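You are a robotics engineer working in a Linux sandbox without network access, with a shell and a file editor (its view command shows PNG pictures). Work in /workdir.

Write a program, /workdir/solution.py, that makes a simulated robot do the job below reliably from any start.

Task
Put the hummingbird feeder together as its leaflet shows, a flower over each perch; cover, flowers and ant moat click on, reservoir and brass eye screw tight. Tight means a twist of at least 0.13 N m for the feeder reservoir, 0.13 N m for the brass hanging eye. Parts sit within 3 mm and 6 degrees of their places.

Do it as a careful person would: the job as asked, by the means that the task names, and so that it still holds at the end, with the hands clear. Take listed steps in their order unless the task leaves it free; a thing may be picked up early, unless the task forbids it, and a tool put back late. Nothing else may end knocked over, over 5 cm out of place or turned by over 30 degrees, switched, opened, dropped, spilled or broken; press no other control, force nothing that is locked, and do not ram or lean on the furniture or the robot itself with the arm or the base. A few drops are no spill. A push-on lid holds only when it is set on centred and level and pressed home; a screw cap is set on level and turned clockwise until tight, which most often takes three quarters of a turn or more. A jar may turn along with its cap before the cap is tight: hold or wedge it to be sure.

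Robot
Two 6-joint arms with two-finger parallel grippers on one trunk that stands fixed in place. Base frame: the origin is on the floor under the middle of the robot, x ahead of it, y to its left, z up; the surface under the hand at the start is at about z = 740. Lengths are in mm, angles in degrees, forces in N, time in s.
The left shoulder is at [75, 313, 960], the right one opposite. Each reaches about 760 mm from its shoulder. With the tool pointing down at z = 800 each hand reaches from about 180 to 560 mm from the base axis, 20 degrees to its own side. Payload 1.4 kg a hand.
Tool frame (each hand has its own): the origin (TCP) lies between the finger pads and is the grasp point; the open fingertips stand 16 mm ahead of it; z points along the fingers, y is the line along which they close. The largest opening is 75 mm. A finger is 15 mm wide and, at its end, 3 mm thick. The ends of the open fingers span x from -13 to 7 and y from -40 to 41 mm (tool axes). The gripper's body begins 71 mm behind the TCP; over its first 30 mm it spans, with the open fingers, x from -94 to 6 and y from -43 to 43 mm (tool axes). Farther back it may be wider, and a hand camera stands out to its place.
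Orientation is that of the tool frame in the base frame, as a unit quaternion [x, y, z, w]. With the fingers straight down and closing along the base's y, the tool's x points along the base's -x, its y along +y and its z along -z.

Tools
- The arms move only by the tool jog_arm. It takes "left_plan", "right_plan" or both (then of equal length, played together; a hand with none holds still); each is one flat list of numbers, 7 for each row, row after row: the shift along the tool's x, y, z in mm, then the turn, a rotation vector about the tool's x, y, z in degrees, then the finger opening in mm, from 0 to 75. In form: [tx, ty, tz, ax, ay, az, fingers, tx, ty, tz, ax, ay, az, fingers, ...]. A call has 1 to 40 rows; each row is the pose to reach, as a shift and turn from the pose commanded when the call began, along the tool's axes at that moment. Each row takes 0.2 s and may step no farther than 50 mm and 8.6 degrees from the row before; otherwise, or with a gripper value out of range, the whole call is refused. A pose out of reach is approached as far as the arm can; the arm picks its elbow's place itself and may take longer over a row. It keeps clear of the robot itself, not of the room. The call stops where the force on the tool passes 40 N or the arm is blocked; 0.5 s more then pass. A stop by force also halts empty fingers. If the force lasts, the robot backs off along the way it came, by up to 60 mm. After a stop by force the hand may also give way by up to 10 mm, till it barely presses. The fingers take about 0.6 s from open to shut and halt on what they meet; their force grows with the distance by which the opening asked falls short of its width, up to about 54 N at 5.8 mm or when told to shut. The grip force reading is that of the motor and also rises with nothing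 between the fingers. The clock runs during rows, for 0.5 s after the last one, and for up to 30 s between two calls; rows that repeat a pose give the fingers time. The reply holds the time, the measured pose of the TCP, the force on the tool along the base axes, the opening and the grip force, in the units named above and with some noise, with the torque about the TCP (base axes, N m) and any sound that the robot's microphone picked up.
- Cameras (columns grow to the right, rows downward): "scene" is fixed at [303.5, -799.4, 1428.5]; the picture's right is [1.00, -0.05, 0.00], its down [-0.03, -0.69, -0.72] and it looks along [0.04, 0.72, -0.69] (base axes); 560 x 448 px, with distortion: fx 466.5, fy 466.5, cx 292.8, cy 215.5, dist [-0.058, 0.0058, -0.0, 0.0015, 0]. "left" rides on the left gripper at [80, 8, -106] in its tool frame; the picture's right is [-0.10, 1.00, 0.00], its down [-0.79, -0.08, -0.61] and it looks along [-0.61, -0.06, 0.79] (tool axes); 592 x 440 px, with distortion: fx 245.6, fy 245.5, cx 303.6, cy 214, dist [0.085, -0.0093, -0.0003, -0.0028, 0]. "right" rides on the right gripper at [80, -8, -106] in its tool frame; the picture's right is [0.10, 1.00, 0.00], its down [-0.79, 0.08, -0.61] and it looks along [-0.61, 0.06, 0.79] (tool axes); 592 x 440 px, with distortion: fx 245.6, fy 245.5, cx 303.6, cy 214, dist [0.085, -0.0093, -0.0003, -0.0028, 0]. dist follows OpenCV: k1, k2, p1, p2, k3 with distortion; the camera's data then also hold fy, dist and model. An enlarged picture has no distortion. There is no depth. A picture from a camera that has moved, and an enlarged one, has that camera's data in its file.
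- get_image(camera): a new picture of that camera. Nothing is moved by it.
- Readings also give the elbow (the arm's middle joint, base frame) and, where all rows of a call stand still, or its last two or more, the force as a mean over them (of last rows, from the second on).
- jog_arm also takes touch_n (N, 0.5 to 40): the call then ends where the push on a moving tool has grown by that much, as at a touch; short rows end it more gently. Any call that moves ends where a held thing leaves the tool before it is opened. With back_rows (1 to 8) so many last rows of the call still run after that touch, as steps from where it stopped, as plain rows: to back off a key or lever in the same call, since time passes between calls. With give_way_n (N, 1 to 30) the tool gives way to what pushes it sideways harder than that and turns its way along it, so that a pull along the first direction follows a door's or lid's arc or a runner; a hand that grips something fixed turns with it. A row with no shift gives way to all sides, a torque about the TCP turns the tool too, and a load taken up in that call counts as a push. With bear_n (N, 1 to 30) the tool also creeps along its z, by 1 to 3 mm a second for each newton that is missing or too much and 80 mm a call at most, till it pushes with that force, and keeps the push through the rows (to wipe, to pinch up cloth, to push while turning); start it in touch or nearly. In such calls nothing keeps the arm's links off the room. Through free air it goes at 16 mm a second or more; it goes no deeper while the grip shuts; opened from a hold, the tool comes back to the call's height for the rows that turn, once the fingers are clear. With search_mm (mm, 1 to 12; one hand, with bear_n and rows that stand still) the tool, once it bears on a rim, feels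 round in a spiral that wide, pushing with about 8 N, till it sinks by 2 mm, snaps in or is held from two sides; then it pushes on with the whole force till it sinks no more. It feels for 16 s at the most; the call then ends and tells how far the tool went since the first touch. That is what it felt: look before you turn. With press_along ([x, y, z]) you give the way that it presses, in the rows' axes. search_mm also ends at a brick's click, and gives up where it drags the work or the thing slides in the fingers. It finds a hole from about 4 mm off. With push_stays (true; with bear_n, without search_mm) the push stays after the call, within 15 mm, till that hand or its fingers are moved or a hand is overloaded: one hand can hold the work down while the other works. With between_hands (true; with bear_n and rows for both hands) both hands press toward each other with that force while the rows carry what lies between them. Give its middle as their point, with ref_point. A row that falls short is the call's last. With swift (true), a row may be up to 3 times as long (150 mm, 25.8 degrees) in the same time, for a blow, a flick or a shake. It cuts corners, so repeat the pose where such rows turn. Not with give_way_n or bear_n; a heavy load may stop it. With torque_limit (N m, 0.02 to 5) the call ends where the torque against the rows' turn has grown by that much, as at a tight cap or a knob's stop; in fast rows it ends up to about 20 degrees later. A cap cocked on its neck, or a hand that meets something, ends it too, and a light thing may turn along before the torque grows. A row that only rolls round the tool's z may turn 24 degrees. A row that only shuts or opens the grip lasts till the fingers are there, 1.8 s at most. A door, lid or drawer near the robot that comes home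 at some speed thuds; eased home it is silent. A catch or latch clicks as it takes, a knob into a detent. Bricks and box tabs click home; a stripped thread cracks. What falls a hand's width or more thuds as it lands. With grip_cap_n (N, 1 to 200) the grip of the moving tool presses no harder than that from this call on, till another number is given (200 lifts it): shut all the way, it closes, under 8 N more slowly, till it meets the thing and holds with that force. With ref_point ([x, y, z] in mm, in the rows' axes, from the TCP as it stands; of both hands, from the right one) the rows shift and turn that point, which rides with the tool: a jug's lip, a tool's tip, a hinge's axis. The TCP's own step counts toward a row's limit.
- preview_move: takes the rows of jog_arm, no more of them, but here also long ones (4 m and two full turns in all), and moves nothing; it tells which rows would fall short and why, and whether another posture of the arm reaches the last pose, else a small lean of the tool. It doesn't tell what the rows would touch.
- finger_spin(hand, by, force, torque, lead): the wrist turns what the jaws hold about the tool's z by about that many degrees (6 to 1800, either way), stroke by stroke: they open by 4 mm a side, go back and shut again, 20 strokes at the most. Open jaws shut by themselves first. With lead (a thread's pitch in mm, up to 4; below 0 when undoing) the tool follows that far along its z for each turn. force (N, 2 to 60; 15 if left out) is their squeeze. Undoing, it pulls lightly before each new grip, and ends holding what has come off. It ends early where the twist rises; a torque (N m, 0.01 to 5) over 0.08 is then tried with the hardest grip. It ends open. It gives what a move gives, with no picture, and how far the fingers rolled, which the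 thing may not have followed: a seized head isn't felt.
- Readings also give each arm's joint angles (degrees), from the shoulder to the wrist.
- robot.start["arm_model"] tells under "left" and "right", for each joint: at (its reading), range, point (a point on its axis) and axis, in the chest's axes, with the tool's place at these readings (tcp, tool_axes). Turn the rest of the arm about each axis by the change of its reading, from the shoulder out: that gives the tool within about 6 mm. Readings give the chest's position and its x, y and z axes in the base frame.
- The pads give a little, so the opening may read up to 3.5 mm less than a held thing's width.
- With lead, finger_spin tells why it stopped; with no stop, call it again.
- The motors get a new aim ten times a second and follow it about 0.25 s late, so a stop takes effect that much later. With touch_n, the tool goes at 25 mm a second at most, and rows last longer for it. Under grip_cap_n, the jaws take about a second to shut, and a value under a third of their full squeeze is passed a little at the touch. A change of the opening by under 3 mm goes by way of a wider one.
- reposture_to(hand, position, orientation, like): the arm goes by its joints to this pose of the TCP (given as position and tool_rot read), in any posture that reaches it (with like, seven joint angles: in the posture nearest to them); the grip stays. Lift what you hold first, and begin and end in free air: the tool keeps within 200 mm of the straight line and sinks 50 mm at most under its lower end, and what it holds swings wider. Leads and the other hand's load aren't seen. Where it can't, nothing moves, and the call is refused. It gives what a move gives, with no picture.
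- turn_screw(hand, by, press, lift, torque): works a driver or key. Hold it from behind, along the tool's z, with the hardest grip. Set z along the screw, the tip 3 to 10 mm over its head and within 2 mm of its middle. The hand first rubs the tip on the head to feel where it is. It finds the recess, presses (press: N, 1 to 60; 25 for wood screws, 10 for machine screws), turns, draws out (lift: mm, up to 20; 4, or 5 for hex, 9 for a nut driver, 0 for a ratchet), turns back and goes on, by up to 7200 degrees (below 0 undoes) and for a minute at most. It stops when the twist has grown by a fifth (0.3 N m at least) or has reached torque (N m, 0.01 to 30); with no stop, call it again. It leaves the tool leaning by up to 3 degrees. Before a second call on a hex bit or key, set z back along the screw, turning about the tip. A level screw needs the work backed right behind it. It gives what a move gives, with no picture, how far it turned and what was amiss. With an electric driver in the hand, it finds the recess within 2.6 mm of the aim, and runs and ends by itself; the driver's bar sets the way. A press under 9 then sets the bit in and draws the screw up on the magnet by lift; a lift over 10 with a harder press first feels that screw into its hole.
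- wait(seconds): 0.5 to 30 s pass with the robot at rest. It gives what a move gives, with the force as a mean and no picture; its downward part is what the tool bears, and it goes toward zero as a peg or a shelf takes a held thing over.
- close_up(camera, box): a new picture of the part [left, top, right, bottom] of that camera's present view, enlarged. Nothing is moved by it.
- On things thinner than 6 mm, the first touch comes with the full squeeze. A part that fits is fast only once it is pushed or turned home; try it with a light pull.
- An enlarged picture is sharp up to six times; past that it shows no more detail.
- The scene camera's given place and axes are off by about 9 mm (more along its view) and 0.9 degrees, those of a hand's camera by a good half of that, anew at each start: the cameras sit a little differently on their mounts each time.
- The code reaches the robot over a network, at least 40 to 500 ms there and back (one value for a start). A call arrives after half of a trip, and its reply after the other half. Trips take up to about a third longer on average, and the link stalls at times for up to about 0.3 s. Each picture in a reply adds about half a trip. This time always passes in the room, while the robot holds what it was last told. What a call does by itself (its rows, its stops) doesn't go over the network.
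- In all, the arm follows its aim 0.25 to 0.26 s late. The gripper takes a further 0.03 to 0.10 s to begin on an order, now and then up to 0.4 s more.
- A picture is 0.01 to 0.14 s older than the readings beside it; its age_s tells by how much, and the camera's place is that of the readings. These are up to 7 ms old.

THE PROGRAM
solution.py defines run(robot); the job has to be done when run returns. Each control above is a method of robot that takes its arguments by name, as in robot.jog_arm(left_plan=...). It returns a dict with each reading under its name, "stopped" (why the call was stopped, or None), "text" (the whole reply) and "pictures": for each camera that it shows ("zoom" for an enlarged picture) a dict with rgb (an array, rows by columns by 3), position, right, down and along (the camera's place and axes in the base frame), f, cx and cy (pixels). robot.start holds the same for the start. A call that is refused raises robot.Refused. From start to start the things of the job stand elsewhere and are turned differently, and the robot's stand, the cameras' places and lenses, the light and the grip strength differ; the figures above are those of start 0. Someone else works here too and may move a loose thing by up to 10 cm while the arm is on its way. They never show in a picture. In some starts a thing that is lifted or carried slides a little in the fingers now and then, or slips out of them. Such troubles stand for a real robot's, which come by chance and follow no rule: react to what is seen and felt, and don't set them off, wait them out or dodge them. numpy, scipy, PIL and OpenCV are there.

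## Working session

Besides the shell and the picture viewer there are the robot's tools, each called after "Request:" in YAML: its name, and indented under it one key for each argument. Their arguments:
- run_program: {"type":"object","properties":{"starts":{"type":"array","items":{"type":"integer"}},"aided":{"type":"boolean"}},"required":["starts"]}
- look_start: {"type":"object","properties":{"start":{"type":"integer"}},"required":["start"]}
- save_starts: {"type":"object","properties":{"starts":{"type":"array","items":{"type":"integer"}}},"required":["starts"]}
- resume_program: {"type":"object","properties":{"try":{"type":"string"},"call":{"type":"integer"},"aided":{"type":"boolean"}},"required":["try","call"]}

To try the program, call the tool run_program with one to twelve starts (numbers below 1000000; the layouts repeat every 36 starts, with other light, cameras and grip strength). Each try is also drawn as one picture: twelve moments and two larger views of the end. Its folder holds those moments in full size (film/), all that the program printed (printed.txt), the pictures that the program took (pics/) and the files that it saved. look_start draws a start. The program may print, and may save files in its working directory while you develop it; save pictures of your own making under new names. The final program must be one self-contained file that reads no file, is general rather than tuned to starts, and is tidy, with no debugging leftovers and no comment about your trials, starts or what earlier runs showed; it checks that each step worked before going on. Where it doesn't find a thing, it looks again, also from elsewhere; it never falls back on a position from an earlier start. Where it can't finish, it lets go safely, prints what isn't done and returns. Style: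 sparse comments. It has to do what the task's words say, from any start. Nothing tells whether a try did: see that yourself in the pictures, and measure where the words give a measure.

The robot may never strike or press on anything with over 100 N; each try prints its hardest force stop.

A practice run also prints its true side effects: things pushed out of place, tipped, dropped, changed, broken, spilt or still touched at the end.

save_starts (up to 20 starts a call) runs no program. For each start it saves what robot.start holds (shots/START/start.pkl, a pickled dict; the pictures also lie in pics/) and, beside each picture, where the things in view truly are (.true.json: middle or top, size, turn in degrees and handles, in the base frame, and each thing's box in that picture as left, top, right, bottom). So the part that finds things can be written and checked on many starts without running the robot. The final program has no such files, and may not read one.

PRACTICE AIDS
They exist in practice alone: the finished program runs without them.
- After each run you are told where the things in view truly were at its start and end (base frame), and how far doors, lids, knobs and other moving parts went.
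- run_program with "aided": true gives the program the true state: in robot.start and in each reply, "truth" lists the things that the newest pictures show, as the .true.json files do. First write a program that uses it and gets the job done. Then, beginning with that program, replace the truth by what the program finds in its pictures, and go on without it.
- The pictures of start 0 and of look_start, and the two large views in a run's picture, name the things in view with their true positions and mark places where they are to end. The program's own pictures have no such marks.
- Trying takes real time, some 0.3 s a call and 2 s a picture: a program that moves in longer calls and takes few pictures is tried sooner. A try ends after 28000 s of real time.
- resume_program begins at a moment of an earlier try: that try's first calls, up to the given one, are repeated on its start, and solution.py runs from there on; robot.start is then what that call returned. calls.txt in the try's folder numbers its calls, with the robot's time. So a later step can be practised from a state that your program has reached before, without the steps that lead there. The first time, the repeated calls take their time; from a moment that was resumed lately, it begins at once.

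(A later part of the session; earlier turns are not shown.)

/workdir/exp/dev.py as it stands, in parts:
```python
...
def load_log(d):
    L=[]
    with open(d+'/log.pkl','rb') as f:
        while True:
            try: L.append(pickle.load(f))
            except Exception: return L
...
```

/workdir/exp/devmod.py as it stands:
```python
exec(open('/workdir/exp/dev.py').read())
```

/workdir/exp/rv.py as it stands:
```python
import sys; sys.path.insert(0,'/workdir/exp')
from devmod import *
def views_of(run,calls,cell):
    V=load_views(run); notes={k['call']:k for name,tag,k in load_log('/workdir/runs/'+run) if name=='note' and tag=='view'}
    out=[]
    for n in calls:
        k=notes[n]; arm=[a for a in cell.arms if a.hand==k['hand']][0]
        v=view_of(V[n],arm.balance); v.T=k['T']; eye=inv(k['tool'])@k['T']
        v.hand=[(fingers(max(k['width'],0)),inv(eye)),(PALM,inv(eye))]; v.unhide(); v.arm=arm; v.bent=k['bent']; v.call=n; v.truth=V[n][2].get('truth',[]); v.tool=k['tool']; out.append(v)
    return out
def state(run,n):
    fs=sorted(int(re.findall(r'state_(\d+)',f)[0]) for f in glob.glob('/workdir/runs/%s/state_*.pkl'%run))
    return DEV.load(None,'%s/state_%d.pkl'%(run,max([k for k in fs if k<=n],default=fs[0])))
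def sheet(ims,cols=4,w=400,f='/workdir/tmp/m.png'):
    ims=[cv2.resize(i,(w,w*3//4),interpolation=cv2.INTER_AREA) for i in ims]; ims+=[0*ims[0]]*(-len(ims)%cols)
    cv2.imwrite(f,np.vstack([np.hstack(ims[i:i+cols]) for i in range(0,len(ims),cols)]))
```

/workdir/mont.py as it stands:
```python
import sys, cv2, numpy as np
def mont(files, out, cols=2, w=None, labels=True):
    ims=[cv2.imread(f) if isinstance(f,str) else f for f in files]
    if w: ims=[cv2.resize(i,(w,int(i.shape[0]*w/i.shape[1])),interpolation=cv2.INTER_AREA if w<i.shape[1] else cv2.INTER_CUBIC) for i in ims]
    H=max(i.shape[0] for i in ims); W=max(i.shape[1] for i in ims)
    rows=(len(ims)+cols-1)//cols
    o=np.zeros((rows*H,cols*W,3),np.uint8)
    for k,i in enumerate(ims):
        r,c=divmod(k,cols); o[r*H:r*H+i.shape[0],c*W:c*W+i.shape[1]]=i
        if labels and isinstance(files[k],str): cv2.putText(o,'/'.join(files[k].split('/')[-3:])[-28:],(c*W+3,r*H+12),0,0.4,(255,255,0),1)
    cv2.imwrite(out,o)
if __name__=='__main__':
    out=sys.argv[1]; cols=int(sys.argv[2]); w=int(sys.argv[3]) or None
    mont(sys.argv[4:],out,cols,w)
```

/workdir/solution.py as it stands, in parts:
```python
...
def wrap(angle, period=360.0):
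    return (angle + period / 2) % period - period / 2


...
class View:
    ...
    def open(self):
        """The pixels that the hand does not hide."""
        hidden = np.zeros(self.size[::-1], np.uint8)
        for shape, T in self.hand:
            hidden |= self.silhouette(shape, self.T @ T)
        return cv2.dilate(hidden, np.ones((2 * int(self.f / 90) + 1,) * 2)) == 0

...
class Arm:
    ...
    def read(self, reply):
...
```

Request:
run_program:
  starts: [32,33,34,35,150,163,184,201,224,263,301,350]
  aided: false

```text
start 32: the program ran to its end; ended at 1192 s after 1001 calls; force stops 0; side effects: none; picture: runs/051_start32/film.png
truly, at the start (base frame, mm): feeder base middle [310.0, 106.0, 754.0], turned -90.0 degrees; perch middle [272.0, -66.0, 754.0], turned -96.0 degrees; perch middle [468.0, -94.0, 747.0], turned 142.0 degrees; perch middle [205.0, -299.0, 747.0], turned 95.0 degrees; perch middle [193.0, -221.0, 747.0], turned -142.0 degrees; rubber gasket middle [204.0, 466.0, 743.0], turned 173.0 degrees; feeder cover middle [236.0, 363.0, 756.0], turned -179.0 degrees; feeder flower middle [506.0, -24.0, 750.0], turned -168.0 degrees; feeder flower middle [422.0, 69.0, 750.0], turned -107.0 degrees; feeder flower middle [511.0, 28.0, 750.0], turned -144.0 degrees; feeder flower middle [538.0, -153.0, 750.0], turned -130.0 degrees; feeder reservoir middle [399.0, 413.0, 802.0], turned 137.0 degrees; ant moat middle [238.0, 243.0, 761.0], turned -141.0 degrees; bottle stand middle [435.0, 300.0, 748.0], turned -90.0 degrees; drying board middle [332.0, -180.0, 749.0], turned -86.0 degrees; feeder leaflet middle [689.0, 197.0, 873.0], turned -80.0 degrees
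truly, at the end (base frame, mm): feeder base middle [354.0, 88.0, 754.0], turned 108.0 degrees; perch middle [435.0, 114.0, 757.0], turned 18.0 degrees; perch middle [381.0, 7.0, 757.0], turned -72.0 degrees; perch middle [328.0, 168.0, 758.0], turned 106.0 degrees; perch middle [273.0, 61.0, 757.0], turned -162.0 degrees; rubber gasket middle [354.0, 88.0, 778.0], turned -65.0 degrees; feeder cover middle [354.0, 88.0, 778.0], turned 107.0 degrees; feeder flower middle [366.0, 49.0, 775.0], turned -163.0 degrees; feeder flower middle [393.0, 100.0, 775.0], turned 88.0 degrees; feeder flower middle [315.0, 76.0, 775.0], turned -13.0 degrees; feeder flower middle [342.0, 127.0, 775.0], turned -103.0 degrees; feeder reservoir middle [354.0, 88.0, 843.0], turned 52.0 degrees; ant moat middle [354.0, 88.0, 917.0], turned -160.0 degrees; brass hanging eye middle [354.0, 88.0, 951.0], turned -67.0 degrees; bottle stand middle [435.0, 300.0, 748.0], turned -90.0 degrees; drying board middle [332.0, -180.0, 749.0], turned -86.0 degrees
The feeder is assembled.

start 33: the program ran to its end; ended at 1092 s after 906 calls; force stops 0; side effects: none; picture: runs/051_start33/film.png
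truly, at the start (base frame, mm): feeder base middle [376.0, -4.0, 754.0], turned 178.0 degrees; perch middle [615.0, -75.0, 747.0], turned 105.0 degrees; perch middle [504.0, -75.0, 747.0], turned -116.0 degrees; perch middle [527.0, -431.0, 751.0], turned -155.0 degrees; perch middle [301.0, -176.0, 747.0], turned 23.0 degrees; rubber gasket middle [579.0, 343.0, 743.0], turned 50.0 degrees; feeder cover middle [326.0, 180.0, 756.0], turned -71.0 degrees; feeder flower middle [293.0, -287.0, 750.0], turned 28.0 degrees; feeder flower middle [554.0, 16.0, 750.0], turned 164.0 degrees; feeder flower middle [586.0, -146.0, 750.0], turned -60.0 degrees; feeder flower middle [325.0, -381.0, 750.0], turned -178.0 degrees; feeder reservoir middle [457.0, 332.0, 802.0], turned -118.0 degrees; ant moat middle [535.0, 118.0, 761.0], turned 170.0 degrees; brass hanging eye middle [627.0, 224.0, 761.0], turned 133.0 degrees; drying board middle [447.0, -296.0, 749.0], turned -89.0 degrees; bottle stand middle [535.0, 200.0, 748.0], turned -90.0 degrees
truly, at the end (base frame, mm): feeder base middle [335.0, 0.0, 754.0], turned -170.0 degrees; perch middle [252.0, -15.0, 757.0], turned -170.0 degrees; perch middle [350.0, -83.0, 757.0], turned -80.0 degrees; perch middle [419.0, 15.0, 757.0], turned 10.0 degrees; rubber gasket middle [335.0, -1.0, 778.0], turned 154.0 degrees; feeder cover middle [335.0, 0.0, 778.0], turned 10.0 degrees; feeder flower middle [343.0, -40.0, 775.0], turned 131.0 degrees; feeder flower middle [376.0, 8.0, 775.0], turned -80.0 degrees; feeder flower middle [295.0, -7.0, 775.0], turned -80.0 degrees; feeder reservoir middle [335.0, 0.0, 843.0], turned -31.0 degrees; ant moat middle [335.0, 0.0, 917.0], turned 106.0 degrees; brass hanging eye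 middle [335.0, 0.0, 951.0], turned 121.0 degrees; drying board middle [447.0, -296.0, 749.0], turned -89.0 degrees; bottle stand middle [535.0, 200.0, 748.0], turned -90.0 degrees
The feeder is assembled.

start 34: the program ran to its end; ended at 1364 s after 1248 calls; force stops 0; side effects: none; picture: runs/051_start34/film.png
truly, at the start (base frame, mm): feeder base middle [472.0, -21.0, 754.0], turned 13.0 degrees; perch middle [266.0, 96.0, 747.0], turned 77.0 degrees; perch middle [272.0, -155.0, 747.0], turned -18.0 degrees; perch middle [244.0, -267.0, 747.0], turned 146.0 degrees; perch middle [577.0, -242.0, 747.0], turned -88.0 degrees; rubber gasket middle [417.0, 171.0, 743.0], turned -94.0 degrees; feeder cover middle [304.0, 210.0, 756.0], turned -71.0 degrees; feeder flower middle [510.0, -230.0, 750.0], turned -106.0 degrees; feeder flower middle [254.0, -425.0, 750.0], turned 89.0 degrees; feeder flower middle [284.0, 1.0, 750.0], turned 107.0 degrees; feeder flower middle [636.0, -265.0, 750.0], turned -34.0 degrees; feeder reservoir middle [563.0, 152.0, 802.0], turned -58.0 degrees; ant moat middle [473.0, 422.0, 761.0], turned 20.0 degrees; brass hanging eye middle [425.0, 289.0, 761.0], turned -36.0 degrees; bottle stand middle [485.0, 200.0, 748.0], turned -90.0 degrees; drying board middle [395.0, -285.0, 749.0], turned -90.0 degrees
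truly, at the end (base frame, mm): feeder base middle [325.0, 51.0, 754.0], turned -74.0 degrees; perch middle [303.0, 133.0, 758.0], turned 101.0 degrees; perch middle [406.0, 74.0, 758.0], turned 12.0 degrees; perch middle [347.0, -30.0, 758.0], turned -79.0 degrees; perch middle [243.0, 29.0, 757.0], turned -164.0 degrees; rubber gasket middle [326.0, 52.0, 778.0], turned 162.0 degrees; feeder cover middle [325.0, 51.0, 778.0], turned -166.0 degrees; feeder flower middle [315.0, 91.0, 775.0], turned -166.0 degrees; feeder flower middle [335.0, 12.0, 775.0], turned -46.0 degrees; feeder flower middle [364.0, 62.0, 775.0], turned 124.0 degrees; feeder flower middle [285.0, 41.0, 775.0], turned 164.0 degrees; feeder reservoir middle [325.0, 51.0, 843.0], turned -179.0 degrees; ant moat middle [325.0, 51.0, 917.0], turned -121.0 degrees; brass hanging eye middle [325.0, 51.0, 951.0], turned 154.0 degrees; drying board middle [395.0, -285.0, 749.0], turned -90.0 degrees; bottle stand middle [485.0, 200.0, 748.0], turned -90.0 degrees
Starting over from a new look: the flowers are not over the perches
Starting over from a new look: list index out of range
Starting over from a new look: the flowers are not over the perches
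The feeder is assembled.

start 35: the program ran to its end; ended at 1383 s after 1206 calls; force stops 0; side effects: none; picture: runs/051_start35/film.png
truly, at the start (base frame, mm): feeder base middle [505.0, 80.0, 754.0], turned -85.0 degrees; perch middle [718.0, -216.0, 747.0], turned -16.0 degrees; perch middle [565.0, -79.0, 755.0], turned 170.0 degrees; perch middle [671.0, 86.0, 747.0], turned 97.0 degrees; perch middle [385.0, -263.0, 747.0], turned 67.0 degrees; rubber gasket middle [424.0, 511.0, 743.0], turned -128.0 degrees; feeder cover middle [392.0, 264.0, 756.0], turned 72.0 degrees; feeder flower middle [449.0, -399.0, 750.0], turned -86.0 degrees; feeder flower middle [346.0, 10.0, 750.0], turned -139.0 degrees; feeder flower middle [492.0, -338.0, 750.0], turned -158.0 degrees; feeder flower middle [677.0, -85.0, 750.0], turned -8.0 degrees; feeder reservoir middle [677.0, 301.0, 802.0], turned -82.0 degrees; ant moat middle [595.0, 437.0, 761.0], turned -115.0 degrees; brass hanging eye middle [464.0, 424.0, 761.0], turned 27.0 degrees; bottle stand middle [585.0, 300.0, 748.0], turned -90.0 degrees; drying board middle [495.0, -185.0, 749.0], turned -90.0 degrees
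truly, at the end (base frame, mm): feeder base middle [395.0, 149.0, 754.0], turned -111.0 degrees; perch middle [316.0, 180.0, 757.0], turned 159.0 degrees; perch middle [365.0, 70.0, 757.0], turned -111.0 degrees; perch middle [474.0, 119.0, 757.0], turned -21.0 degrees; perch middle [425.0, 229.0, 757.0], turned 69.0 degrees; rubber gasket middle [394.0, 148.0, 778.0], turned -138.0 degrees; feeder cover middle [395.0, 149.0, 778.0], turned 159.0 degrees; feeder flower middle [433.0, 134.0, 775.0], turned -111.0 degrees; feeder flower middle [410.0, 187.0, 776.0], turned -121.0 degrees; feeder flower middle [357.0, 164.0, 775.0], turned 69.0 degrees; feeder flower middle [380.0, 111.0, 775.0], turned -2.0 degrees; feeder reservoir middle [395.0, 149.0, 843.0], turned -167.0 degrees; ant moat middle [395.0, 149.0, 917.0], turned 170.0 degrees; brass hanging eye middle [395.0, 149.0, 951.0], turned -45.0 degrees; bottle stand middle [585.0, 300.0, 748.0], turned -90.0 degrees; drying board middle [491.0, -187.0, 749.0], turned -88.0 degrees
Starting over from a new look: the perch is not on its seat
The feeder is assembled.

start 150: the program ran to its end; ended at 2044 s after 1726 calls; force stops 0; side effects: none; picture: runs/051_start150/film.png
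truly, at the start (base frame, mm): feeder base middle [481.0, -131.0, 754.0], turned -174.0 degrees; perch middle [547.0, 25.0, 747.0], turned 63.0 degrees; perch middle [317.0, -585.0, 747.0], turned -135.0 degrees; perch middle [350.0, -4.0, 747.0], turned 60.0 degrees; perch middle [254.0, -508.0, 747.0], turned -151.0 degrees; rubber gasket middle [299.0, 328.0, 743.0], turned 94.0 degrees; feeder cover middle [339.0, 116.0, 756.0], turned -129.0 degrees; feeder flower middle [583.0, -409.0, 750.0], turned -86.0 degrees; feeder flower middle [359.0, -150.0, 750.0], turned -136.0 degrees; feeder flower middle [275.0, -308.0, 750.0], turned -23.0 degrees; feeder flower middle [462.0, -597.0, 750.0], turned 136.0 degrees; feeder reservoir middle [469.0, 275.0, 802.0], turned -37.0 degrees; ant moat middle [618.0, 242.0, 761.0], turned 77.0 degrees; brass hanging eye middle [522.0, 170.0, 761.0], turned 100.0 degrees; drying board middle [395.0, -385.0, 749.0], turned -90.0 degrees; bottle stand middle [485.0, 100.0, 748.0], turned -90.0 degrees
truly, at the end (base frame, mm): feeder base middle [310.0, 43.0, 754.0], turned -157.0 degrees; perch middle [277.0, 121.0, 757.0], turned 113.0 degrees; perch middle [232.0, 9.0, 757.0], turned -157.0 degrees; perch middle [389.0, 76.0, 758.0], turned 21.0 degrees; perch middle [344.0, -35.0, 757.0], turned -67.0 degrees; rubber gasket middle [310.0, 43.0, 778.0], turned 55.0 degrees; feeder cover middle [310.0, 43.0, 778.0], turned 23.0 degrees; feeder flower middle [294.0, 81.0, 775.0], turned 23.0 degrees; feeder flower middle [273.0, 27.0, 775.0], turned -147.0 degrees; feeder flower middle [326.0, 5.0, 775.0], turned -97.0 degrees; feeder flower middle [348.0, 59.0, 775.0], turned -147.0 degrees; feeder reservoir middle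 [310.0, 43.0, 843.0], turned -124.0 degrees; ant moat middle [310.0, 43.0, 917.0], turned -1.0 degrees; brass hanging eye middle [310.0, 43.0, 951.0], turned 89.0 degrees; drying board middle [395.0, -385.0, 749.0], turned -90.0 degrees
Starting over from a new look: no loose perch is in sight
Starting over from a new look: the base is not to be seen
Starting over from a new look: the base is not to be seen
Starting over from a new look: the base is not to be seen
Starting over from a new look: the base is not to be seen
Starting over from a new look: the base is not to be seen
Starting over from a new look: the base is not to be seen
Starting over from a new look: the base is not to be seen
Starting over from a new look: the base is not to be seen
Starting over from a new look: the base is not to be seen
Starting over from a new look: the base is not to be seen
Starting over from a new look: the base is not to be seen
Starting over from a new look: the base is not to be seen
Starting over from a new look: the base is not to be seen
Starting over from a new look: the base is not to be seen
Starting over from a new look: the base is not to be seen
Starting over from a new look: the base is not to be seen
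Starting over from a new look: the base is not to be seen
Starting over from a new look: the base is not to be seen
Starting over from a new look: the base is not to be seen
Not done: perch, last check

start 163: the program ran to its end; ended at 1486 s after 1307 calls; force stops 0; side effects: none; picture: runs/051_start163/film.png
truly, at the start (base frame, mm): feeder base middle [445.0, 52.0, 754.0], turned 89.0 degrees; perch middle [428.0, -98.0, 754.0], turned 23.0 degrees; perch middle [589.0, 13.0, 747.0], turned -167.0 degrees; perch middle [594.0, -297.0, 754.0], turned -143.0 degrees; perch middle [433.0, -455.0, 747.0], turned -90.0 degrees; rubber gasket middle [449.0, 474.0, 743.0], turned -15.0 degrees; feeder cover middle [362.0, 252.0, 756.0], turned 164.0 degrees; feeder flower middle [616.0, -40.0, 750.0], turned 169.0 degrees; feeder flower middle [374.0, -154.0, 750.0], turned 105.0 degrees; feeder flower middle [641.0, -383.0, 750.0], turned -158.0 degrees; feeder flower middle [304.0, -103.0, 750.0], turned 117.0 degrees; feeder reservoir middle [487.0, 375.0, 802.0], turned -93.0 degrees; ant moat middle [552.0, 494.0, 761.0], turned 36.0 degrees; brass hanging eye middle [337.0, 361.0, 761.0], turned 0.0 degrees; drying board middle [507.0, -196.0, 749.0], turned -90.0 degrees; bottle stand middle [535.0, 250.0, 748.0], turned -90.0 degrees
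truly, at the end (base frame, mm): feeder base middle [339.0, 40.0, 754.0], turned -12.0 degrees; perch middle [321.0, -43.0, 758.0], turned -106.0 degrees; perch middle [422.0, 21.0, 758.0], turned -15.0 degrees; perch middle [257.0, 58.0, 758.0], turned 164.0 degrees; perch middle [356.0, 123.0, 757.0], turned 78.0 degrees; rubber gasket middle [340.0, 40.0, 778.0], turned 93.0 degrees; feeder cover middle [339.0, 40.0, 778.0], turned 77.0 degrees; feeder flower middle [348.0, 80.0, 775.0], turned 147.0 degrees; feeder flower middle [330.0, 0.0, 775.0], turned 107.0 degrees; feeder flower middle [379.0, 31.0, 775.0], turned -163.0 degrees; feeder flower middle [299.0, 49.0, 775.0], turned -3.0 degrees; feeder reservoir middle [339.0, 40.0, 843.0], turned -35.0 degrees; ant moat middle [339.0, 40.0, 917.0], turned 129.0 degrees; brass hanging eye middle [339.0, 40.0, 951.0], turned -171.0 degrees; bottle stand middle [535.0, 250.0, 748.0], turned -90.0 degrees; drying board middle [507.0, -196.0, 749.0], turned -90.0 degrees
Starting over from a new look: the perch did not find its hole
Starting over from a new look: no loose perch is in sight
The feeder is assembled.

start 184: the program ran to its end; ended at 1492 s after 1176 calls; force stops 0; side effects: none; picture: runs/051_start184/film.png
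truly, at the start (base frame, mm): feeder base middle [537.0, -82.0, 754.0], turned 21.0 degrees; perch middle [578.0, -235.0, 754.0], turned 115.0 degrees; perch middle [375.0, -99.0, 747.0], turned -63.0 degrees; perch middle [598.0, -465.0, 747.0], turned -144.0 degrees; perch middle [351.0, -205.0, 747.0], turned -93.0 degrees; rubber gasket middle [492.0, 71.0, 743.0], turned 172.0 degrees; feeder cover middle [421.0, 184.0, 756.0], turned -101.0 degrees; feeder flower middle [352.0, -502.0, 750.0], turned 6.0 degrees; feeder flower middle [405.0, -421.0, 749.0], turned -4.0 degrees; feeder flower middle [456.0, -525.0, 750.0], turned -70.0 degrees; feeder flower middle [640.0, -231.0, 750.0], turned 69.0 degrees; feeder reservoir middle [477.0, 420.0, 802.0], turned 54.0 degrees; ant moat middle [553.0, 308.0, 761.0], turned -50.0 degrees; brass hanging eye middle [653.0, 108.0, 761.0], turned -125.0 degrees; drying board middle [495.0, -335.0, 749.0], turned -90.0 degrees
truly, at the end (base frame, mm): feeder base middle [398.0, 229.0, 754.0], turned 3.0 degrees; perch middle [394.0, 314.0, 757.0], turned 92.0 degrees; perch middle [313.0, 225.0, 757.0], turned -177.0 degrees; perch middle [482.0, 233.0, 757.0], turned 3.0 degrees; perch middle [402.0, 144.0, 757.0], turned -87.0 degrees; rubber gasket middle [397.0, 230.0, 778.0], turned -31.0 degrees; feeder cover middle [398.0, 229.0, 778.0], turned -176.0 degrees; feeder flower middle [357.0, 226.0, 775.0], turned 53.0 degrees; feeder flower middle [395.0, 270.0, 775.0], turned 104.0 degrees; feeder flower middle [438.0, 232.0, 775.0], turned -47.0 degrees; feeder flower middle [400.0, 188.0, 776.0], turned -18.0 degrees; feeder reservoir middle [398.0, 229.0, 843.0], turned -2.0 degrees; ant moat middle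 [398.0, 229.0, 917.0], turned 126.0 degrees; brass hanging eye middle [398.0, 229.0, 951.0], turned -121.0 degrees; drying board middle [495.0, -335.0, 749.0], turned -90.0 degrees
Starting over from a new look: the flower slipped out of the fingers
The feeder is assembled.

start 201: the program ran to its end; ended at 1104 s after 944 calls; force stops 0; side effects: none; picture: runs/051_start201/film.png
truly, at the start (base frame, mm): feeder base middle [453.0, 43.0, 754.0], turned 40.0 degrees; perch middle [653.0, -20.0, 747.0], turned -170.0 degrees; perch middle [361.0, -222.0, 747.0], turned -57.0 degrees; perch middle [631.0, -263.0, 747.0], turned -149.0 degrees; perch middle [370.0, -326.0, 747.0], turned -90.0 degrees; rubber gasket middle [382.0, 444.0, 743.0], turned 18.0 degrees; feeder cover middle [453.0, 273.0, 756.0], turned -65.0 degrees; feeder flower middle [464.0, -435.0, 750.0], turned -51.0 degrees; feeder flower middle [653.0, -324.0, 750.0], turned 145.0 degrees; feeder flower middle [364.0, -116.0, 750.0], turned -105.0 degrees; feeder flower middle [630.0, -135.0, 750.0], turned -29.0 degrees; feeder reservoir middle [423.0, 478.0, 802.0], turned 158.0 degrees; ant moat middle [680.0, 315.0, 761.0], turned -44.0 degrees; brass hanging eye middle [443.0, 390.0, 761.0], turned 29.0 degrees; bottle stand middle [585.0, 250.0, 748.0], turned -90.0 degrees; drying board middle [495.0, -235.0, 749.0], turned -90.0 degrees
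truly, at the end (base frame, mm): feeder base middle [400.0, 80.0, 754.0], turned -97.0 degrees; perch middle [410.0, 164.0, 757.0], turned 83.0 degrees; perch middle [484.0, 70.0, 757.0], turned -7.0 degrees; perch middle [315.0, 91.0, 757.0], turned 173.0 degrees; perch middle [389.0, -4.0, 757.0], turned -97.0 degrees; rubber gasket middle [400.0, 81.0, 778.0], turned 143.0 degrees; feeder cover middle [400.0, 80.0, 778.0], turned -97.0 degrees; feeder flower middle [404.0, 121.0, 775.0], turned 153.0 degrees; feeder flower middle [440.0, 75.0, 775.0], turned 164.0 degrees; feeder flower middle [395.0, 39.0, 775.0], turned 53.0 degrees; feeder flower middle [359.0, 85.0, 775.0], turned -37.0 degrees; feeder reservoir middle [400.0, 80.0, 843.0], turned -125.0 degrees; ant moat middle [400.0, 80.0, 917.0], turned -86.0 degrees; brass hanging eye middle [400.0, 80.0, 951.0], turned -70.0 degrees; drying board middle [495.0, -235.0, 749.0], turned -90.0 degrees; bottle stand middle [585.0, 250.0, 748.0], turned -90.0 degrees
The feeder is assembled.

start 224: the program ran to its end; ended at 1845 s after 1389 calls; force stops 1, the hardest at 40 N; side effects: none; picture: runs/051_start224/film.png
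truly, at the start (base frame, mm): feeder base middle [422.0, -93.0, 754.0], turned 75.0 degrees; perch middle [578.0, -76.0, 747.0], turned 14.0 degrees; perch middle [641.0, -174.0, 747.0], turned -28.0 degrees; perch middle [623.0, 2.0, 747.0], turned 148.0 degrees; perch middle [344.0, -401.0, 747.0], turned -68.0 degrees; rubber gasket middle [371.0, 261.0, 743.0], turned -174.0 degrees; feeder cover middle [371.0, 145.0, 756.0], turned -28.0 degrees; feeder flower middle [530.0, 36.0, 750.0], turned 86.0 degrees; feeder flower middle [387.0, -265.0, 750.0], turned 146.0 degrees; feeder flower middle [634.0, -242.0, 750.0], turned 20.0 degrees; feeder reservoir middle [371.0, 357.0, 802.0], turned -137.0 degrees; ant moat middle [639.0, 247.0, 761.0], turned -160.0 degrees; brass hanging eye middle [509.0, 88.0, 761.0], turned 155.0 degrees; drying board middle [495.0, -335.0, 749.0], turned -90.0 degrees; bottle stand middle [585.0, 150.0, 748.0], turned -90.0 degrees
truly, at the end (base frame, mm): feeder base middle [410.0, 96.0, 754.0], turned -15.0 degrees; perch middle [492.0, 73.0, 757.0], turned -15.0 degrees; perch middle [432.0, 178.0, 757.0], turned 75.0 degrees; perch middle [387.0, 14.0, 757.0], turned -105.0 degrees; perch middle [328.0, 118.0, 757.0], turned 165.0 degrees; rubber gasket middle [410.0, 95.0, 778.0], turned 33.0 degrees; feeder cover middle [410.0, 96.0, 778.0], turned -107.0 degrees; feeder flower middle [449.0, 84.0, 775.0], turned 93.0 degrees; feeder flower middle [398.0, 56.0, 775.0], turned 23.0 degrees; feeder flower middle [422.0, 135.0, 775.0], turned -177.0 degrees; feeder flower middle [371.0, 107.0, 775.0], turned -27.0 degrees; feeder reservoir middle [410.0, 96.0, 843.0], turned 78.0 degrees; ant moat middle [410.0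, 96.0, 917.0], turned 49.0 degrees; brass hanging eye middle [410.0, 96.0, 951.0], turned 50.0 degrees; drying board middle [495.0, -335.0, 749.0], turned -90.0 degrees
Starting over from a new look: stopped in row 2 (right hand): the force on the tool passed its limit at 40 N (the readings are from after the stop); the commanded pose is now the measured one
Starting over from a new look: the perch did not find its hole
The feeder is assembled.

start 263: the program ran to its end; ended at 1203 s after 993 calls; force stops 0; side effects: none; picture: runs/051_start263/film.png
truly, at the start (base frame, mm): feeder base middle [321.0, 63.0, 754.0], turned -163.0 degrees; perch middle [583.0, -30.0, 747.0], turned -76.0 degrees; perch middle [262.0, -87.0, 747.0], turned 74.0 degrees; perch middle [253.0, -241.0, 747.0], turned 105.0 degrees; perch middle [490.0, 2.0, 747.0], turned -21.0 degrees; rubber gasket middle [237.0, 415.0, 743.0], turned -35.0 degrees; feeder cover middle [338.0, 295.0, 756.0], turned -120.0 degrees; feeder flower middle [532.0, -102.0, 750.0], turned -96.0 degrees; feeder flower middle [282.0, -388.0, 750.0], turned -127.0 degrees; feeder flower middle [441.0, -69.0, 750.0], turned -105.0 degrees; feeder flower middle [527.0, -295.0, 750.0], turned -137.0 degrees; feeder reservoir middle [503.0, 83.0, 802.0], turned 152.0 degrees; ant moat middle [487.0, 369.0, 761.0], turned 104.0 degrees; brass hanging eye middle [524.0, 465.0, 761.0], turned 172.0 degrees; drying board middle [395.0, -235.0, 749.0], turned -90.0 degrees; bottle stand middle [485.0, 250.0, 748.0], turned -90.0 degrees
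truly, at the end (base frame, mm): feeder base middle [330.0, 75.0, 754.0], turned -161.0 degrees; perch middle [411.0, 103.0, 757.0], turned 19.0 degrees; perch middle [358.0, -5.0, 757.0], turned -71.0 degrees; perch middle [303.0, 156.0, 757.0], turned 109.0 degrees; perch middle [250.0, 48.0, 757.0], turned -161.0 degrees; rubber gasket middle [331.0, 75.0, 778.0], turned -71.0 degrees; feeder cover middle [330.0, 75.0, 778.0], turned 20.0 degrees; feeder flower middle [292.0, 62.0, 775.0], turned -111.0 degrees; feeder flower middle [369.0, 89.0, 775.0], turned 10.0 degrees; feeder flower middle [344.0, 37.0, 775.0], turned -141.0 degrees; feeder flower middle [317.0, 114.0, 775.0], turned 81.0 degrees; feeder reservoir middle [330.0, 75.0, 843.0], turned 119.0 degrees; ant moat middle [330.0, 75.0, 917.0], turned 14.0 degrees; brass hanging eye middle [330.0, 75.0, 951.0], turned 109.0 degrees; drying board middle [395.0, -235.0, 749.0], turned -90.0 degrees; bottle stand middle [485.0, 250.0, 748.0], turned -90.0 degrees
The feeder is assembled.

start 301: the program ran to its end; ended at 1334 s after 1060 calls; force stops 0; side effects: none; picture: runs/051_start301/film.png
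truly, at the start (base frame, mm): feeder base middle [515.0, 50.0, 754.0], turned -90.0 degrees; perch middle [388.0, 27.0, 747.0], turned -36.0 degrees; perch middle [456.0, -423.0, 747.0], turned -177.0 degrees; perch middle [661.0, -211.0, 747.0], turned 22.0 degrees; perch middle [703.0, -343.0, 747.0], turned 21.0 degrees; rubber gasket middle [641.0, 154.0, 743.0], turned 89.0 degrees; feeder cover middle [440.0, 344.0, 756.0], turned 174.0 degrees; feeder flower middle [381.0, -159.0, 750.0], turned -137.0 degrees; feeder flower middle [645.0, -45.0, 750.0], turned 163.0 degrees; feeder flower middle [351.0, -287.0, 750.0], turned -83.0 degrees; feeder flower middle [337.0, -376.0, 750.0], turned -92.0 degrees; feeder reservoir middle [381.0, 121.0, 802.0], turned 164.0 degrees; ant moat middle [560.0, 428.0, 761.0], turned -1.0 degrees; brass hanging eye middle [632.0, 17.0, 761.0], turned -166.0 degrees; bottle stand middle [585.0, 250.0, 748.0], turned -90.0 degrees; drying board middle [495.0, -235.0, 749.0], turned -90.0 degrees
truly, at the end (base frame, mm): feeder base middle [390.0, 77.0, 754.0], turned -161.0 degrees; perch middle [471.0, 104.0, 757.0], turned 19.0 degrees; perch middle [363.0, 158.0, 757.0], turned 109.0 degrees; perch middle [310.0, 50.0, 757.0], turned -161.0 degrees; perch middle [417.0, -3.0, 757.0], turned -72.0 degrees; rubber gasket middle [390.0, 77.0, 778.0], turned -117.0 degrees; feeder cover middle [390.0, 77.0, 778.0], turned 19.0 degrees; feeder flower middle [352.0, 64.0, 775.0], turned -152.0 degrees; feeder flower middle [429.0, 90.0, 775.0], turned -131.0 degrees; feeder flower middle [403.0, 38.0, 775.0], turned -122.0 degrees; feeder flower middle [377.0, 116.0, 775.0], turned 98.0 degrees; feeder reservoir middle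 [390.0, 77.0, 843.0], turned 139.0 degrees; ant moat middle [390.0, 77.0, 917.0], turned -101.0 degrees; brass hanging eye middle [390.0, 77.0, 951.0], turned -160.0 degrees; drying board middle [495.0, -235.0, 749.0], turned -90.0 degrees; bottle stand middle [585.0, 250.0, 748.0], turned -90.0 degrees
The feeder is assembled.

start 350: the program ran to its end; ended at 1118 s after 915 calls; force stops 0; side effects: none; picture: runs/051_start350/film.png
truly, at the start (base frame, mm): feeder base middle [359.0, 102.0, 754.0], turned -179.0 degrees; perch middle [201.0, -171.0, 747.0], turned -158.0 degrees; perch middle [242.0, 157.0, 747.0], turned 97.0 degrees; perch middle [413.0, -174.0, 755.0], turned 169.0 degrees; perch middle [238.0, 11.0, 747.0], turned -78.0 degrees; rubber gasket middle [205.0, 338.0, 743.0], turned 29.0 degrees; feeder cover middle [308.0, 282.0, 756.0], turned -94.0 degrees; feeder flower middle [384.0, -378.0, 750.0], turned -17.0 degrees; feeder flower middle [203.0, 91.0, 750.0], turned -111.0 degrees; feeder flower middle [572.0, -240.0, 750.0], turned -170.0 degrees; feeder flower middle [223.0, -274.0, 750.0], turned 101.0 degrees; feeder reservoir middle [527.0, -36.0, 802.0], turned 64.0 degrees; ant moat middle [376.0, 401.0, 761.0], turned -4.0 degrees; brass hanging eye middle [304.0, 390.0, 761.0], turned -22.0 degrees; bottle stand middle [435.0, 300.0, 748.0], turned -90.0 degrees; drying board middle [345.0, -185.0, 749.0], turned -90.0 degrees
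truly, at the end (base frame, mm): feeder base middle [357.0, 92.0, 754.0], turned 157.0 degrees; perch middle [278.0, 125.0, 757.0], turned 157.0 degrees; perch middle [389.0, 170.0, 757.0], turned 67.0 degrees; perch middle [323.0, 14.0, 757.0], turned -113.0 degrees; perch middle [435.0, 59.0, 757.0], turned -24.0 degrees; rubber gasket middle [356.0, 92.0, 778.0], turned -85.0 degrees; feeder cover middle [357.0, 92.0, 778.0], turned 156.0 degrees; feeder flower middle [394.0, 75.0, 775.0], turned 46.0 degrees; feeder flower middle [373.0, 130.0, 775.0], turned -84.0 degrees; feeder flower middle [319.0, 109.0, 775.0], turned -154.0 degrees; feeder flower middle [340.0, 55.0, 775.0], turned -64.0 degrees; feeder reservoir middle [357.0, 92.0, 843.0], turned 56.0 degrees; ant moat middle [357.0, 92.0, 917.0], turned -57.0 degrees; brass hanging eye middle [357.0, 92.0, 951.0], turned -154.0 degrees; bottle stand middle [435.0, 300.0, 748.0], turned -90.0 degrees; drying board middle [345.0, -185.0, 749.0], turned -90.0 degrees
Starting over from a new look: the left arm fell short
The feeder is assembled.
```

```bash
cd /workdir; cp solution.py tmp/final_051.py; ls runs/051_start34 runs/051_start34/film; head -c 900 runs/051_start34/calls.txt; ls runs/051_start34/pics | tail -4; cat > tmp/t27.py <<'E'
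exec(open('/workdir/exp/rv.py').read())
for d in sorted(glob.glob('/workdir/runs/04[7-9]_*')+glob.glob('/workdir/runs/050_*')):
    if not os.path.exists(d+'/log.pkl'): continue
    L=[e for e in load_log(d) if e[0]!='note']
    for name,k,r in L[::-1]:
        tr=r.get('truth',[]); b=[t for t in tr if 'base' in t['name']]; ps=[t for t in tr if t['name']=='perch']
        if b and len(ps)==4:
            print(d[-12:],[(int(wrap(p['yaw']-b[0]['yaw'],90)),p['tilt'],int(p['centre'][2])) for p in ps]); break
E
python3 tmp/t27.py
```

```text
runs/051_start34:
calls.txt
film
film.png
pics
printed.txt
solution.py

runs/051_start34/film:
00_0s.png
01_47s.png
02_94s.png
03_132s.png
04_207s.png
05_318s.png
06_485s.png
07_632s.png
08_777s.png
09_911s.png
10_1125s.png
11_1364s.png
1 1.4 s reposture_to
2 2.4 s reposture_to
3 3.6 s reposture_to
4 4.5 s jog_arm
5 5.5 s jog_arm
6 5.6 s close_up
7 6.6 s jog_arm
8 6.7 s close_up
9 7.9 s jog_arm
10 8.0 s close_up
11 8.3 s get_image
12 9.4 s reposture_to
13 10.4 s jog_arm
14 10.5 s get_image
15 11.9 s reposture_to
16 12.8 s jog_arm
17 12.9 s get_image
18 14.2 s reposture_to
19 15.2 s jog_arm
20 15.2 s get_image
21 16.5 s reposture_to
22 17.6 s jog_arm
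23 17.8 s get_image
24 19.4 s reposture_to
25 20.6 s reposture_to
26 21.6 s jog_arm
27 23.0 s jog_arm
28 23.0 s close_up
29 24.4 s jog_arm
30 24.6 s close_up
31 25.8 s jog_arm
32 26.0 s close_up
33 26.3 s get_image
34 27.5 s reposture_to
35 28.5 s jog_arm
36 28.5 s get_image
37 29.9 s reposture_to
38 30.9 s jog_arm
39 30.9 s get_image
40 32.2 s reposture_to
41 33.2 s jog_arm
42 33.2 s get_image
43 34.5 s reposture_to
44 35.5 s jog_arm
45 35.6 s get_image
46 38.2 s reposture_992_left.json
992_left.png
996_left.json
996_left.png
/047_start37 [(-3, 2, 758), (0, 4, 757), (0, 4, 757), (0, 4, 757)]
/047_start39 [(0, 4, 757), (0, 4, 757), (38, 90, 751), (0, 4, 757)]
/047_start40 [(0, 4, 757), (0, 4, 757), (0, 4, 757), (0, 4, 757)]
/047_start41 [(0, 4, 757), (-3, 2, 758), (-2, 3, 758), (0, 4, 757)]
/047_start44 [(0, 4, 757), (0, 4, 757), (0, 4, 757), (0, 4, 757)]
/047_start45 [(0, 4, 757), (0, 4, 757), (0, 4, 757), (0, 4, 757)]
/047_start47 [(0, 4, 757), (0, 4, 757), (0, 4, 757), (0, 4, 757)]
/047_start49 [(0, 4, 757), (0, 4, 757), (0, 4, 757), (0, 4, 757)]
/047_start50 [(0, 4, 757), (0, 4, 757), (0, 4, 757), (0, 4, 757)]
/047_start53 [(0, 4, 757), (0, 4, 757), (0, 4, 757), (0, 4, 757)]
/047_start54 [(27, 23, 747), (-6, 90, 751), (5, 23, 747), (-21, 23, 747)]
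/047_start55 [(0, 4, 757), (0, 4, 757), (0, 4, 757), (-2, 2, 758)]
/048_start20 [(-1, 4, 757), (0, 4, 757), (-1, 4, 757), (0, 4, 757)]
/048_start21 [(0, 4, 757), (0, 4, 757), (0, 4, 757), (0, 4, 757)]
/048_start22 [(-2, 3, 758), (0, 4, 757), (0, 4, 757), (0, 4, 757)]
/048_start23 [(0, 4, 757), (0, 4, 757), (0, 4, 757), (0, 4, 757)]
/048_start24 [(-2, 3, 758), (-1, 4, 757), (0, 4, 757), (0, 4, 757)]
/048_start25 [(-2, 3, 758), (0, 4, 757), (0, 4, 757), (0, 4, 757)]
/048_start26 [(0, 4, 757), (0, 4, 757), (0, 4, 757), (0, 4, 757)]
/048_start27 [(0, 4, 757), (0, 4, 757), (0, 4, 757), (0, 4, 757)]
/048_start28 [(0, 4, 757), (0, 4, 757), (0, 4, 757), (0, 4, 757)]
/048_start29 [(0, 4, 757), (0, 4, 757), (0, 4, 757), (0, 4, 757)]
/048_start30 [(0, 4, 757), (0, 4, 757), (0, 4, 757), (0, 4, 757)]
/048_start31 [(20, 90, 751), (0, 4, 757), (-29, 90, 751), (1, 2, 753)]
/049_start26 [(-3, 2, 758), (-1, 3, 757), (0, 4, 757), (0, 4, 757)]
/049_start29 [(0, 4, 757), (0, 4, 757), (0, 4, 757), (0, 4, 757)]
/049_start31 [(0, 4, 757), (0, 4, 757), (0, 4, 757), (-1, 3, 757)]
/049_start57 [(-3, 2, 758), (-3, 2, 758), (-5, 1, 758), (0, 4, 757)]
/049_start58 [(0, 4, 757), (-28, 171, 751), (0, 4, 757), (0, 4, 757)]
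/049_start66 [(3, 2, 758), (-2, 3, 758), (4, 2, 758), (-2, 3, 758)]
/049_start72 [(0, 23, 747), (0, 4, 757), (0, 4, 757), (0, 4, 757)]
/049_start85 [(0, 4, 757), (0, 4, 757), (0, 4, 757), (0, 4, 757)]
/049_start86 [(0, 4, 757), (0, 4, 757), (0, 4, 757), (0, 4, 757)]
/049_start87 [(0, 4, 757), (0, 4, 757), (0, 4, 757), (0, 4, 757)]
/049_start89 [(-4, 1, 758), (-3, 2, 758), (0, 4, 757), (-2, 3, 758)]
/049_start90 [(0, 4, 757), (0, 4, 757), (0, 4, 757), (0, 4, 757)]
050_start109 [(0, 4, 757), (-1, 4, 757), (0, 4, 757), (-1, 4, 757)]
050_start110 [(0, 4, 757), (-1, 4, 757), (0, 4, 757), (0, 4, 757)]
050_start111 [(-5, 1, 758), (0, 4, 757), (-1, 4, 757), (0, 4, 757)]
050_start112 [(0, 4, 757), (0, 4, 757), (0, 4, 757), (0, 4, 757)]
050_start115 [(0, 4, 757), (0, 4, 757), (-1, 4, 757), (0, 4, 757)]
050_start117 [(-3, 2, 758), (-2, 3, 758), (-2, 3, 758), (-1, 3, 757)]
050_start118 [(0, 4, 757), (0, 4, 757), (0, 4, 757), (0, 4, 757)]
050_start126 [(0, 4, 757), (0, 4, 757), (-1, 4, 757), (0, 4, 757)]
050_start127 [(0, 4, 757), (0, 4, 757), (-1, 4, 757), (0, 4, 757)]
/050_start58 [(0, 4, 757), (0, 4, 757), (0, 4, 757), (0, 4, 757)]
/050_start72 [(0, 4, 757), (0, 4, 757), (0, 4, 757), (0, 4, 757)]
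/050_start85 [(-1, 4, 757), (0, 4, 757), (0, 4, 757), (-1, 3, 758)]
```

View /workdir/runs/051_start150/film.png

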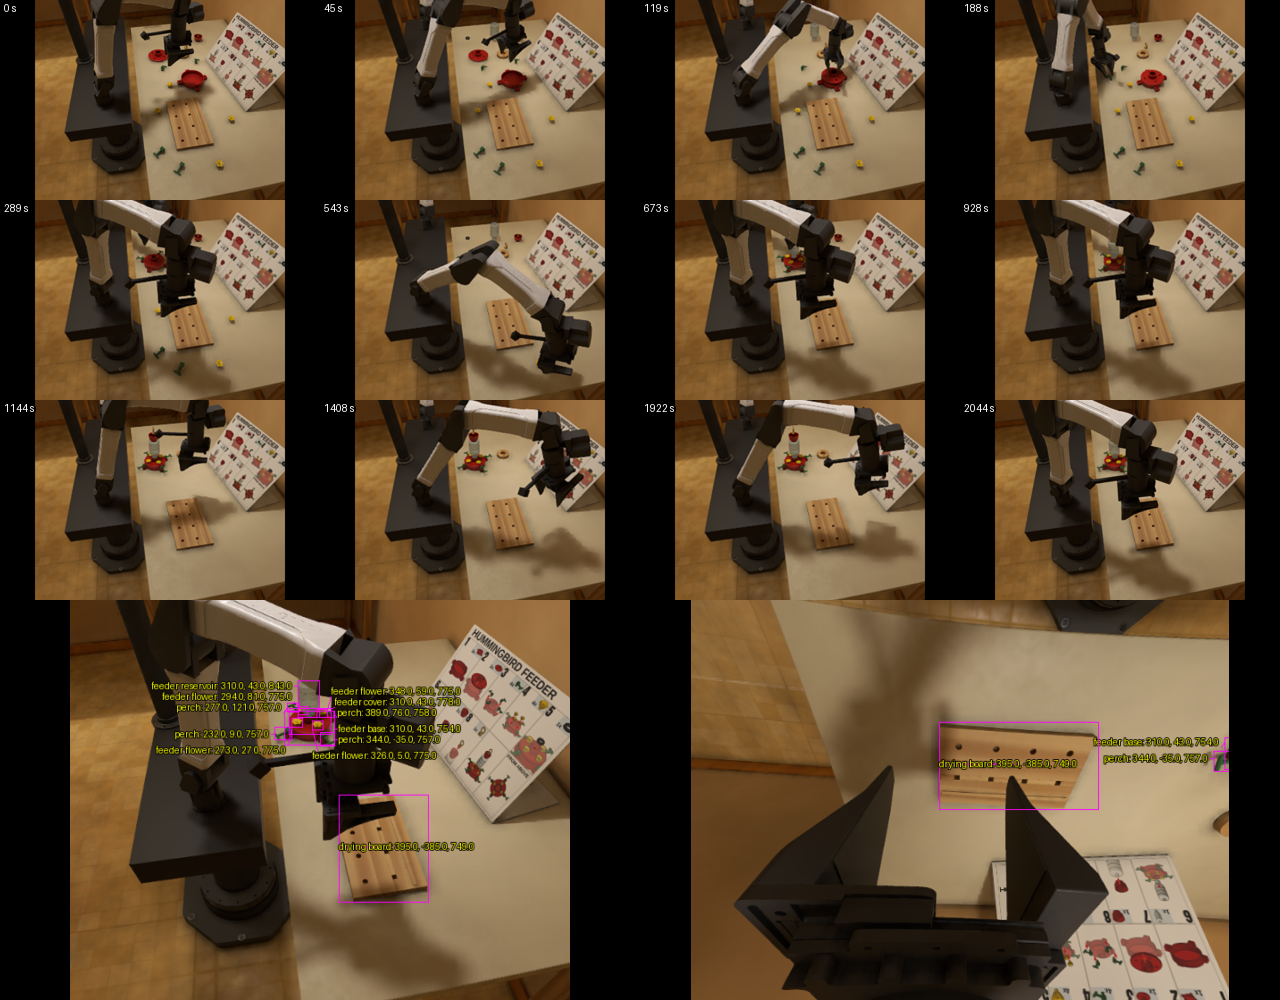

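```bash
cd /workdir && awk '$2>1075 && $2<1160 && $4!="jog_arm"' runs/051_start150/calls.txt | awk '{printf "%s:%s:%s ",$1,int($2),substr($4,1,3)}'; echo; ls runs/051_start150/pics | sed 's/_.*//' | sort -n | uniq | tail -3; ls runs/051_start150/pics | grep -c png; grep -c "close_up\|get_image" runs/051_start150/calls.txt; awk '$2>1075 && $4!="jog_arm"' runs/051_start34/calls.txt | awk '{printf "%s:%s:%s ",$1,int($2),substr($4,1,3)}'
```

```text
838:1075:rep 839:1076:rep 841:1078:get 842:1079:rep 844:1080:get 845:1082:rep 847:1083:get 848:1085:rep 850:1086:get 851:1088:rep 852:1089:rep 854:1090:get 855:1092:rep 856:1093:rep 858:1095:get 859:1096:rep 861:1097:get 862:1099:rep 864:1100:get 865:1102:rep 867:1103:get 868:1104:rep 870:1106:get 871:1108:rep 873:1110:clo 874:1111:rep 876:1113:clo 877:1114:rep 879:1116:clo 880:1118:rep 881:1120:rep 883:1122:clo 885:1126:rep 886:1127:rep 888:1128:get 889:1130:rep 891:1131:get 892:1132:rep 894:1134:get 895:1135:rep 897:1137:get 898:1138:rep 900:1140:get 901:1141:rep 902:1143:rep 904:1144:get 905:1145:rep 907:1147:get 908:1148:rep 910:1150:get 911:1151:rep 913:1153:get 914:1154:rep 916:1156:get 917:1159:rep 
1791
1794
1797
476
473
961:1076:rep 962:1077:rep 964:1078:clo 965:1078:clo 967:1081:clo 968:1081:clo 977:1094:clo 978:1095:clo 979:1095:clo 986:1104:clo 987:1104:clo 992:1111:rep 994:1112:clo 995:1112:clo 996:1112:clo 997:1113:clo 998:1115:rep 1000:1116:clo 1001:1116:clo 1002:1116:clo 1003:1116:clo 1004:1117:clo 1006:1120:rep 1007:1121:rep 1009:1123:get 1010:1124:rep 1012:1125:get 1013:1126:rep 1015:1127:get 1016:1128:rep 1018:1129:get 1019:1131:rep 1021:1132:get 1022:1133:rep 1023:1135:rep 1025:1136:get 1026:1137:rep 1028:1138:get 1029:1139:rep 1031:1140:get 1032:1142:rep 1034:1143:get 1035:1144:rep 1037:1145:get 1038:1148:rep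 1039:1150:rep 1040:1151:rep 1042:1152:clo 1043:1152:clo 1044:1153:clo 1045:1153:clo 1047:1157:rep 1048:1158:rep 1049:1159:rep 1051:1160:clo 1060:1173:rep 1061:1175:rep 1062:1176:rep 1064:1177:clo 1074:1191:rep 1075:1192:rep 1076:1193:rep 1078:1195:clo 1088:1208:rep 1089:1210:rep 1091:1212:clo 1092:1215:rep 1093:1216:rep 1095:1219:rep 1097:1220:clo 1099:1221:clo 1106:1228:clo 1107:1229:rep 1109:1230:clo 1110:1230:clo 1112:1232:clo 1128:1251:clo 1129:1251:clo 1134:1256:clo 1135:1256:clo 1136:1258:rep 1137:1260:rep 1139:1261:clo 1140:1261:clo 1141:1261:clo 1142:1262:clo 1143:1264:rep 1145:1265:clo 1146:1265:clo 1147:1266:clo 1148:1266:clo 1150:1269:rep 1151:1271:rep 1153:1272:get 1154:1273:rep 1156:1274:get 1157:1275:rep 1159:1276:get 1160:1278:rep 1162:1279:get 1163:1280:rep 1165:1281:get 1166:1283:rep 1167:1284:rep 1169:1285:get 1170:1286:rep 1172:1287:get 1173:1288:rep 1175:1290:get 1176:1291:rep 1178:1292:get 1179:1294:rep 1181:1295:get 1182:1298:rep 1183:1300:rep 1184:1301:rep 1186:1302:clo 1187:1302:clo 1188:1303:clo 1190:1306:rep 1191:1307:rep 1193:1308:clo 1194:1309:clo 1196:1311:clo 1197:1311:clo 1205:1321:clo 1206:1321:clo 1207:1321:clo 1210:1324:clo 1211:1325:clo 1213:1327:clo 1214:1328:clo 1221:1338:rep 1223:1340:rep 1225:1342:clo 1226:1342:clo 1233:1351:rep 1234:1353:rep 1236:1355:clo 1237:1355:clo 1238:1355:clo 1239:1355:clo 1240:1358:rep 1241:1359:rep 1243:1360:clo 1244:1360:clo 1245:1360:clo 1246:1360:clo 1248:1364:rep 
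```

```bash
cd /workdir && cat > exp/pics.py <<'E'
import glob,os
def pic_files(run):
    d='/workdir/runs/'+run
    files=sorted([f for f in glob.glob(d+'/pics/*.png') if not os.path.basename(f).startswith('000')],key=lambda f:int(os.path.basename(f).split('_')[0]))
    calls=[int(l.split()[0]) for l in open(d+'/calls.txt') if l.split()[3] in('close_up','get_image')]
    return dict(zip(calls,files))
if __name__=='__main__':
    import sys; P=pic_files(sys.argv[1]); print(' '.join(P[int(n)] for n in sys.argv[2:]))
E
awk '$2>1040 && $2<1076 && $4!="jog_arm"' runs/051_start150/calls.txt | awk '{printf "%s:%s:%s ",$1,int($2),substr($4,1,3)}'
```

```text
819:1057:clo 820:1058:clo 821:1058:clo 824:1062:rep 826:1064:clo 827:1065:clo 828:1065:clo 829:1065:clo 830:1068:rep 832:1069:clo 833:1070:clo 834:1070:clo 835:1071:clo 836:1071:clo 838:1075:rep 
```

```bash
cd /workdir && python3 mont.py tmp/m.png 4 400 $(python3 exp/pics.py 051_start150 826 827 832 833 834 835 873 876 879 883 850 870)
```

```text
(no output)
```

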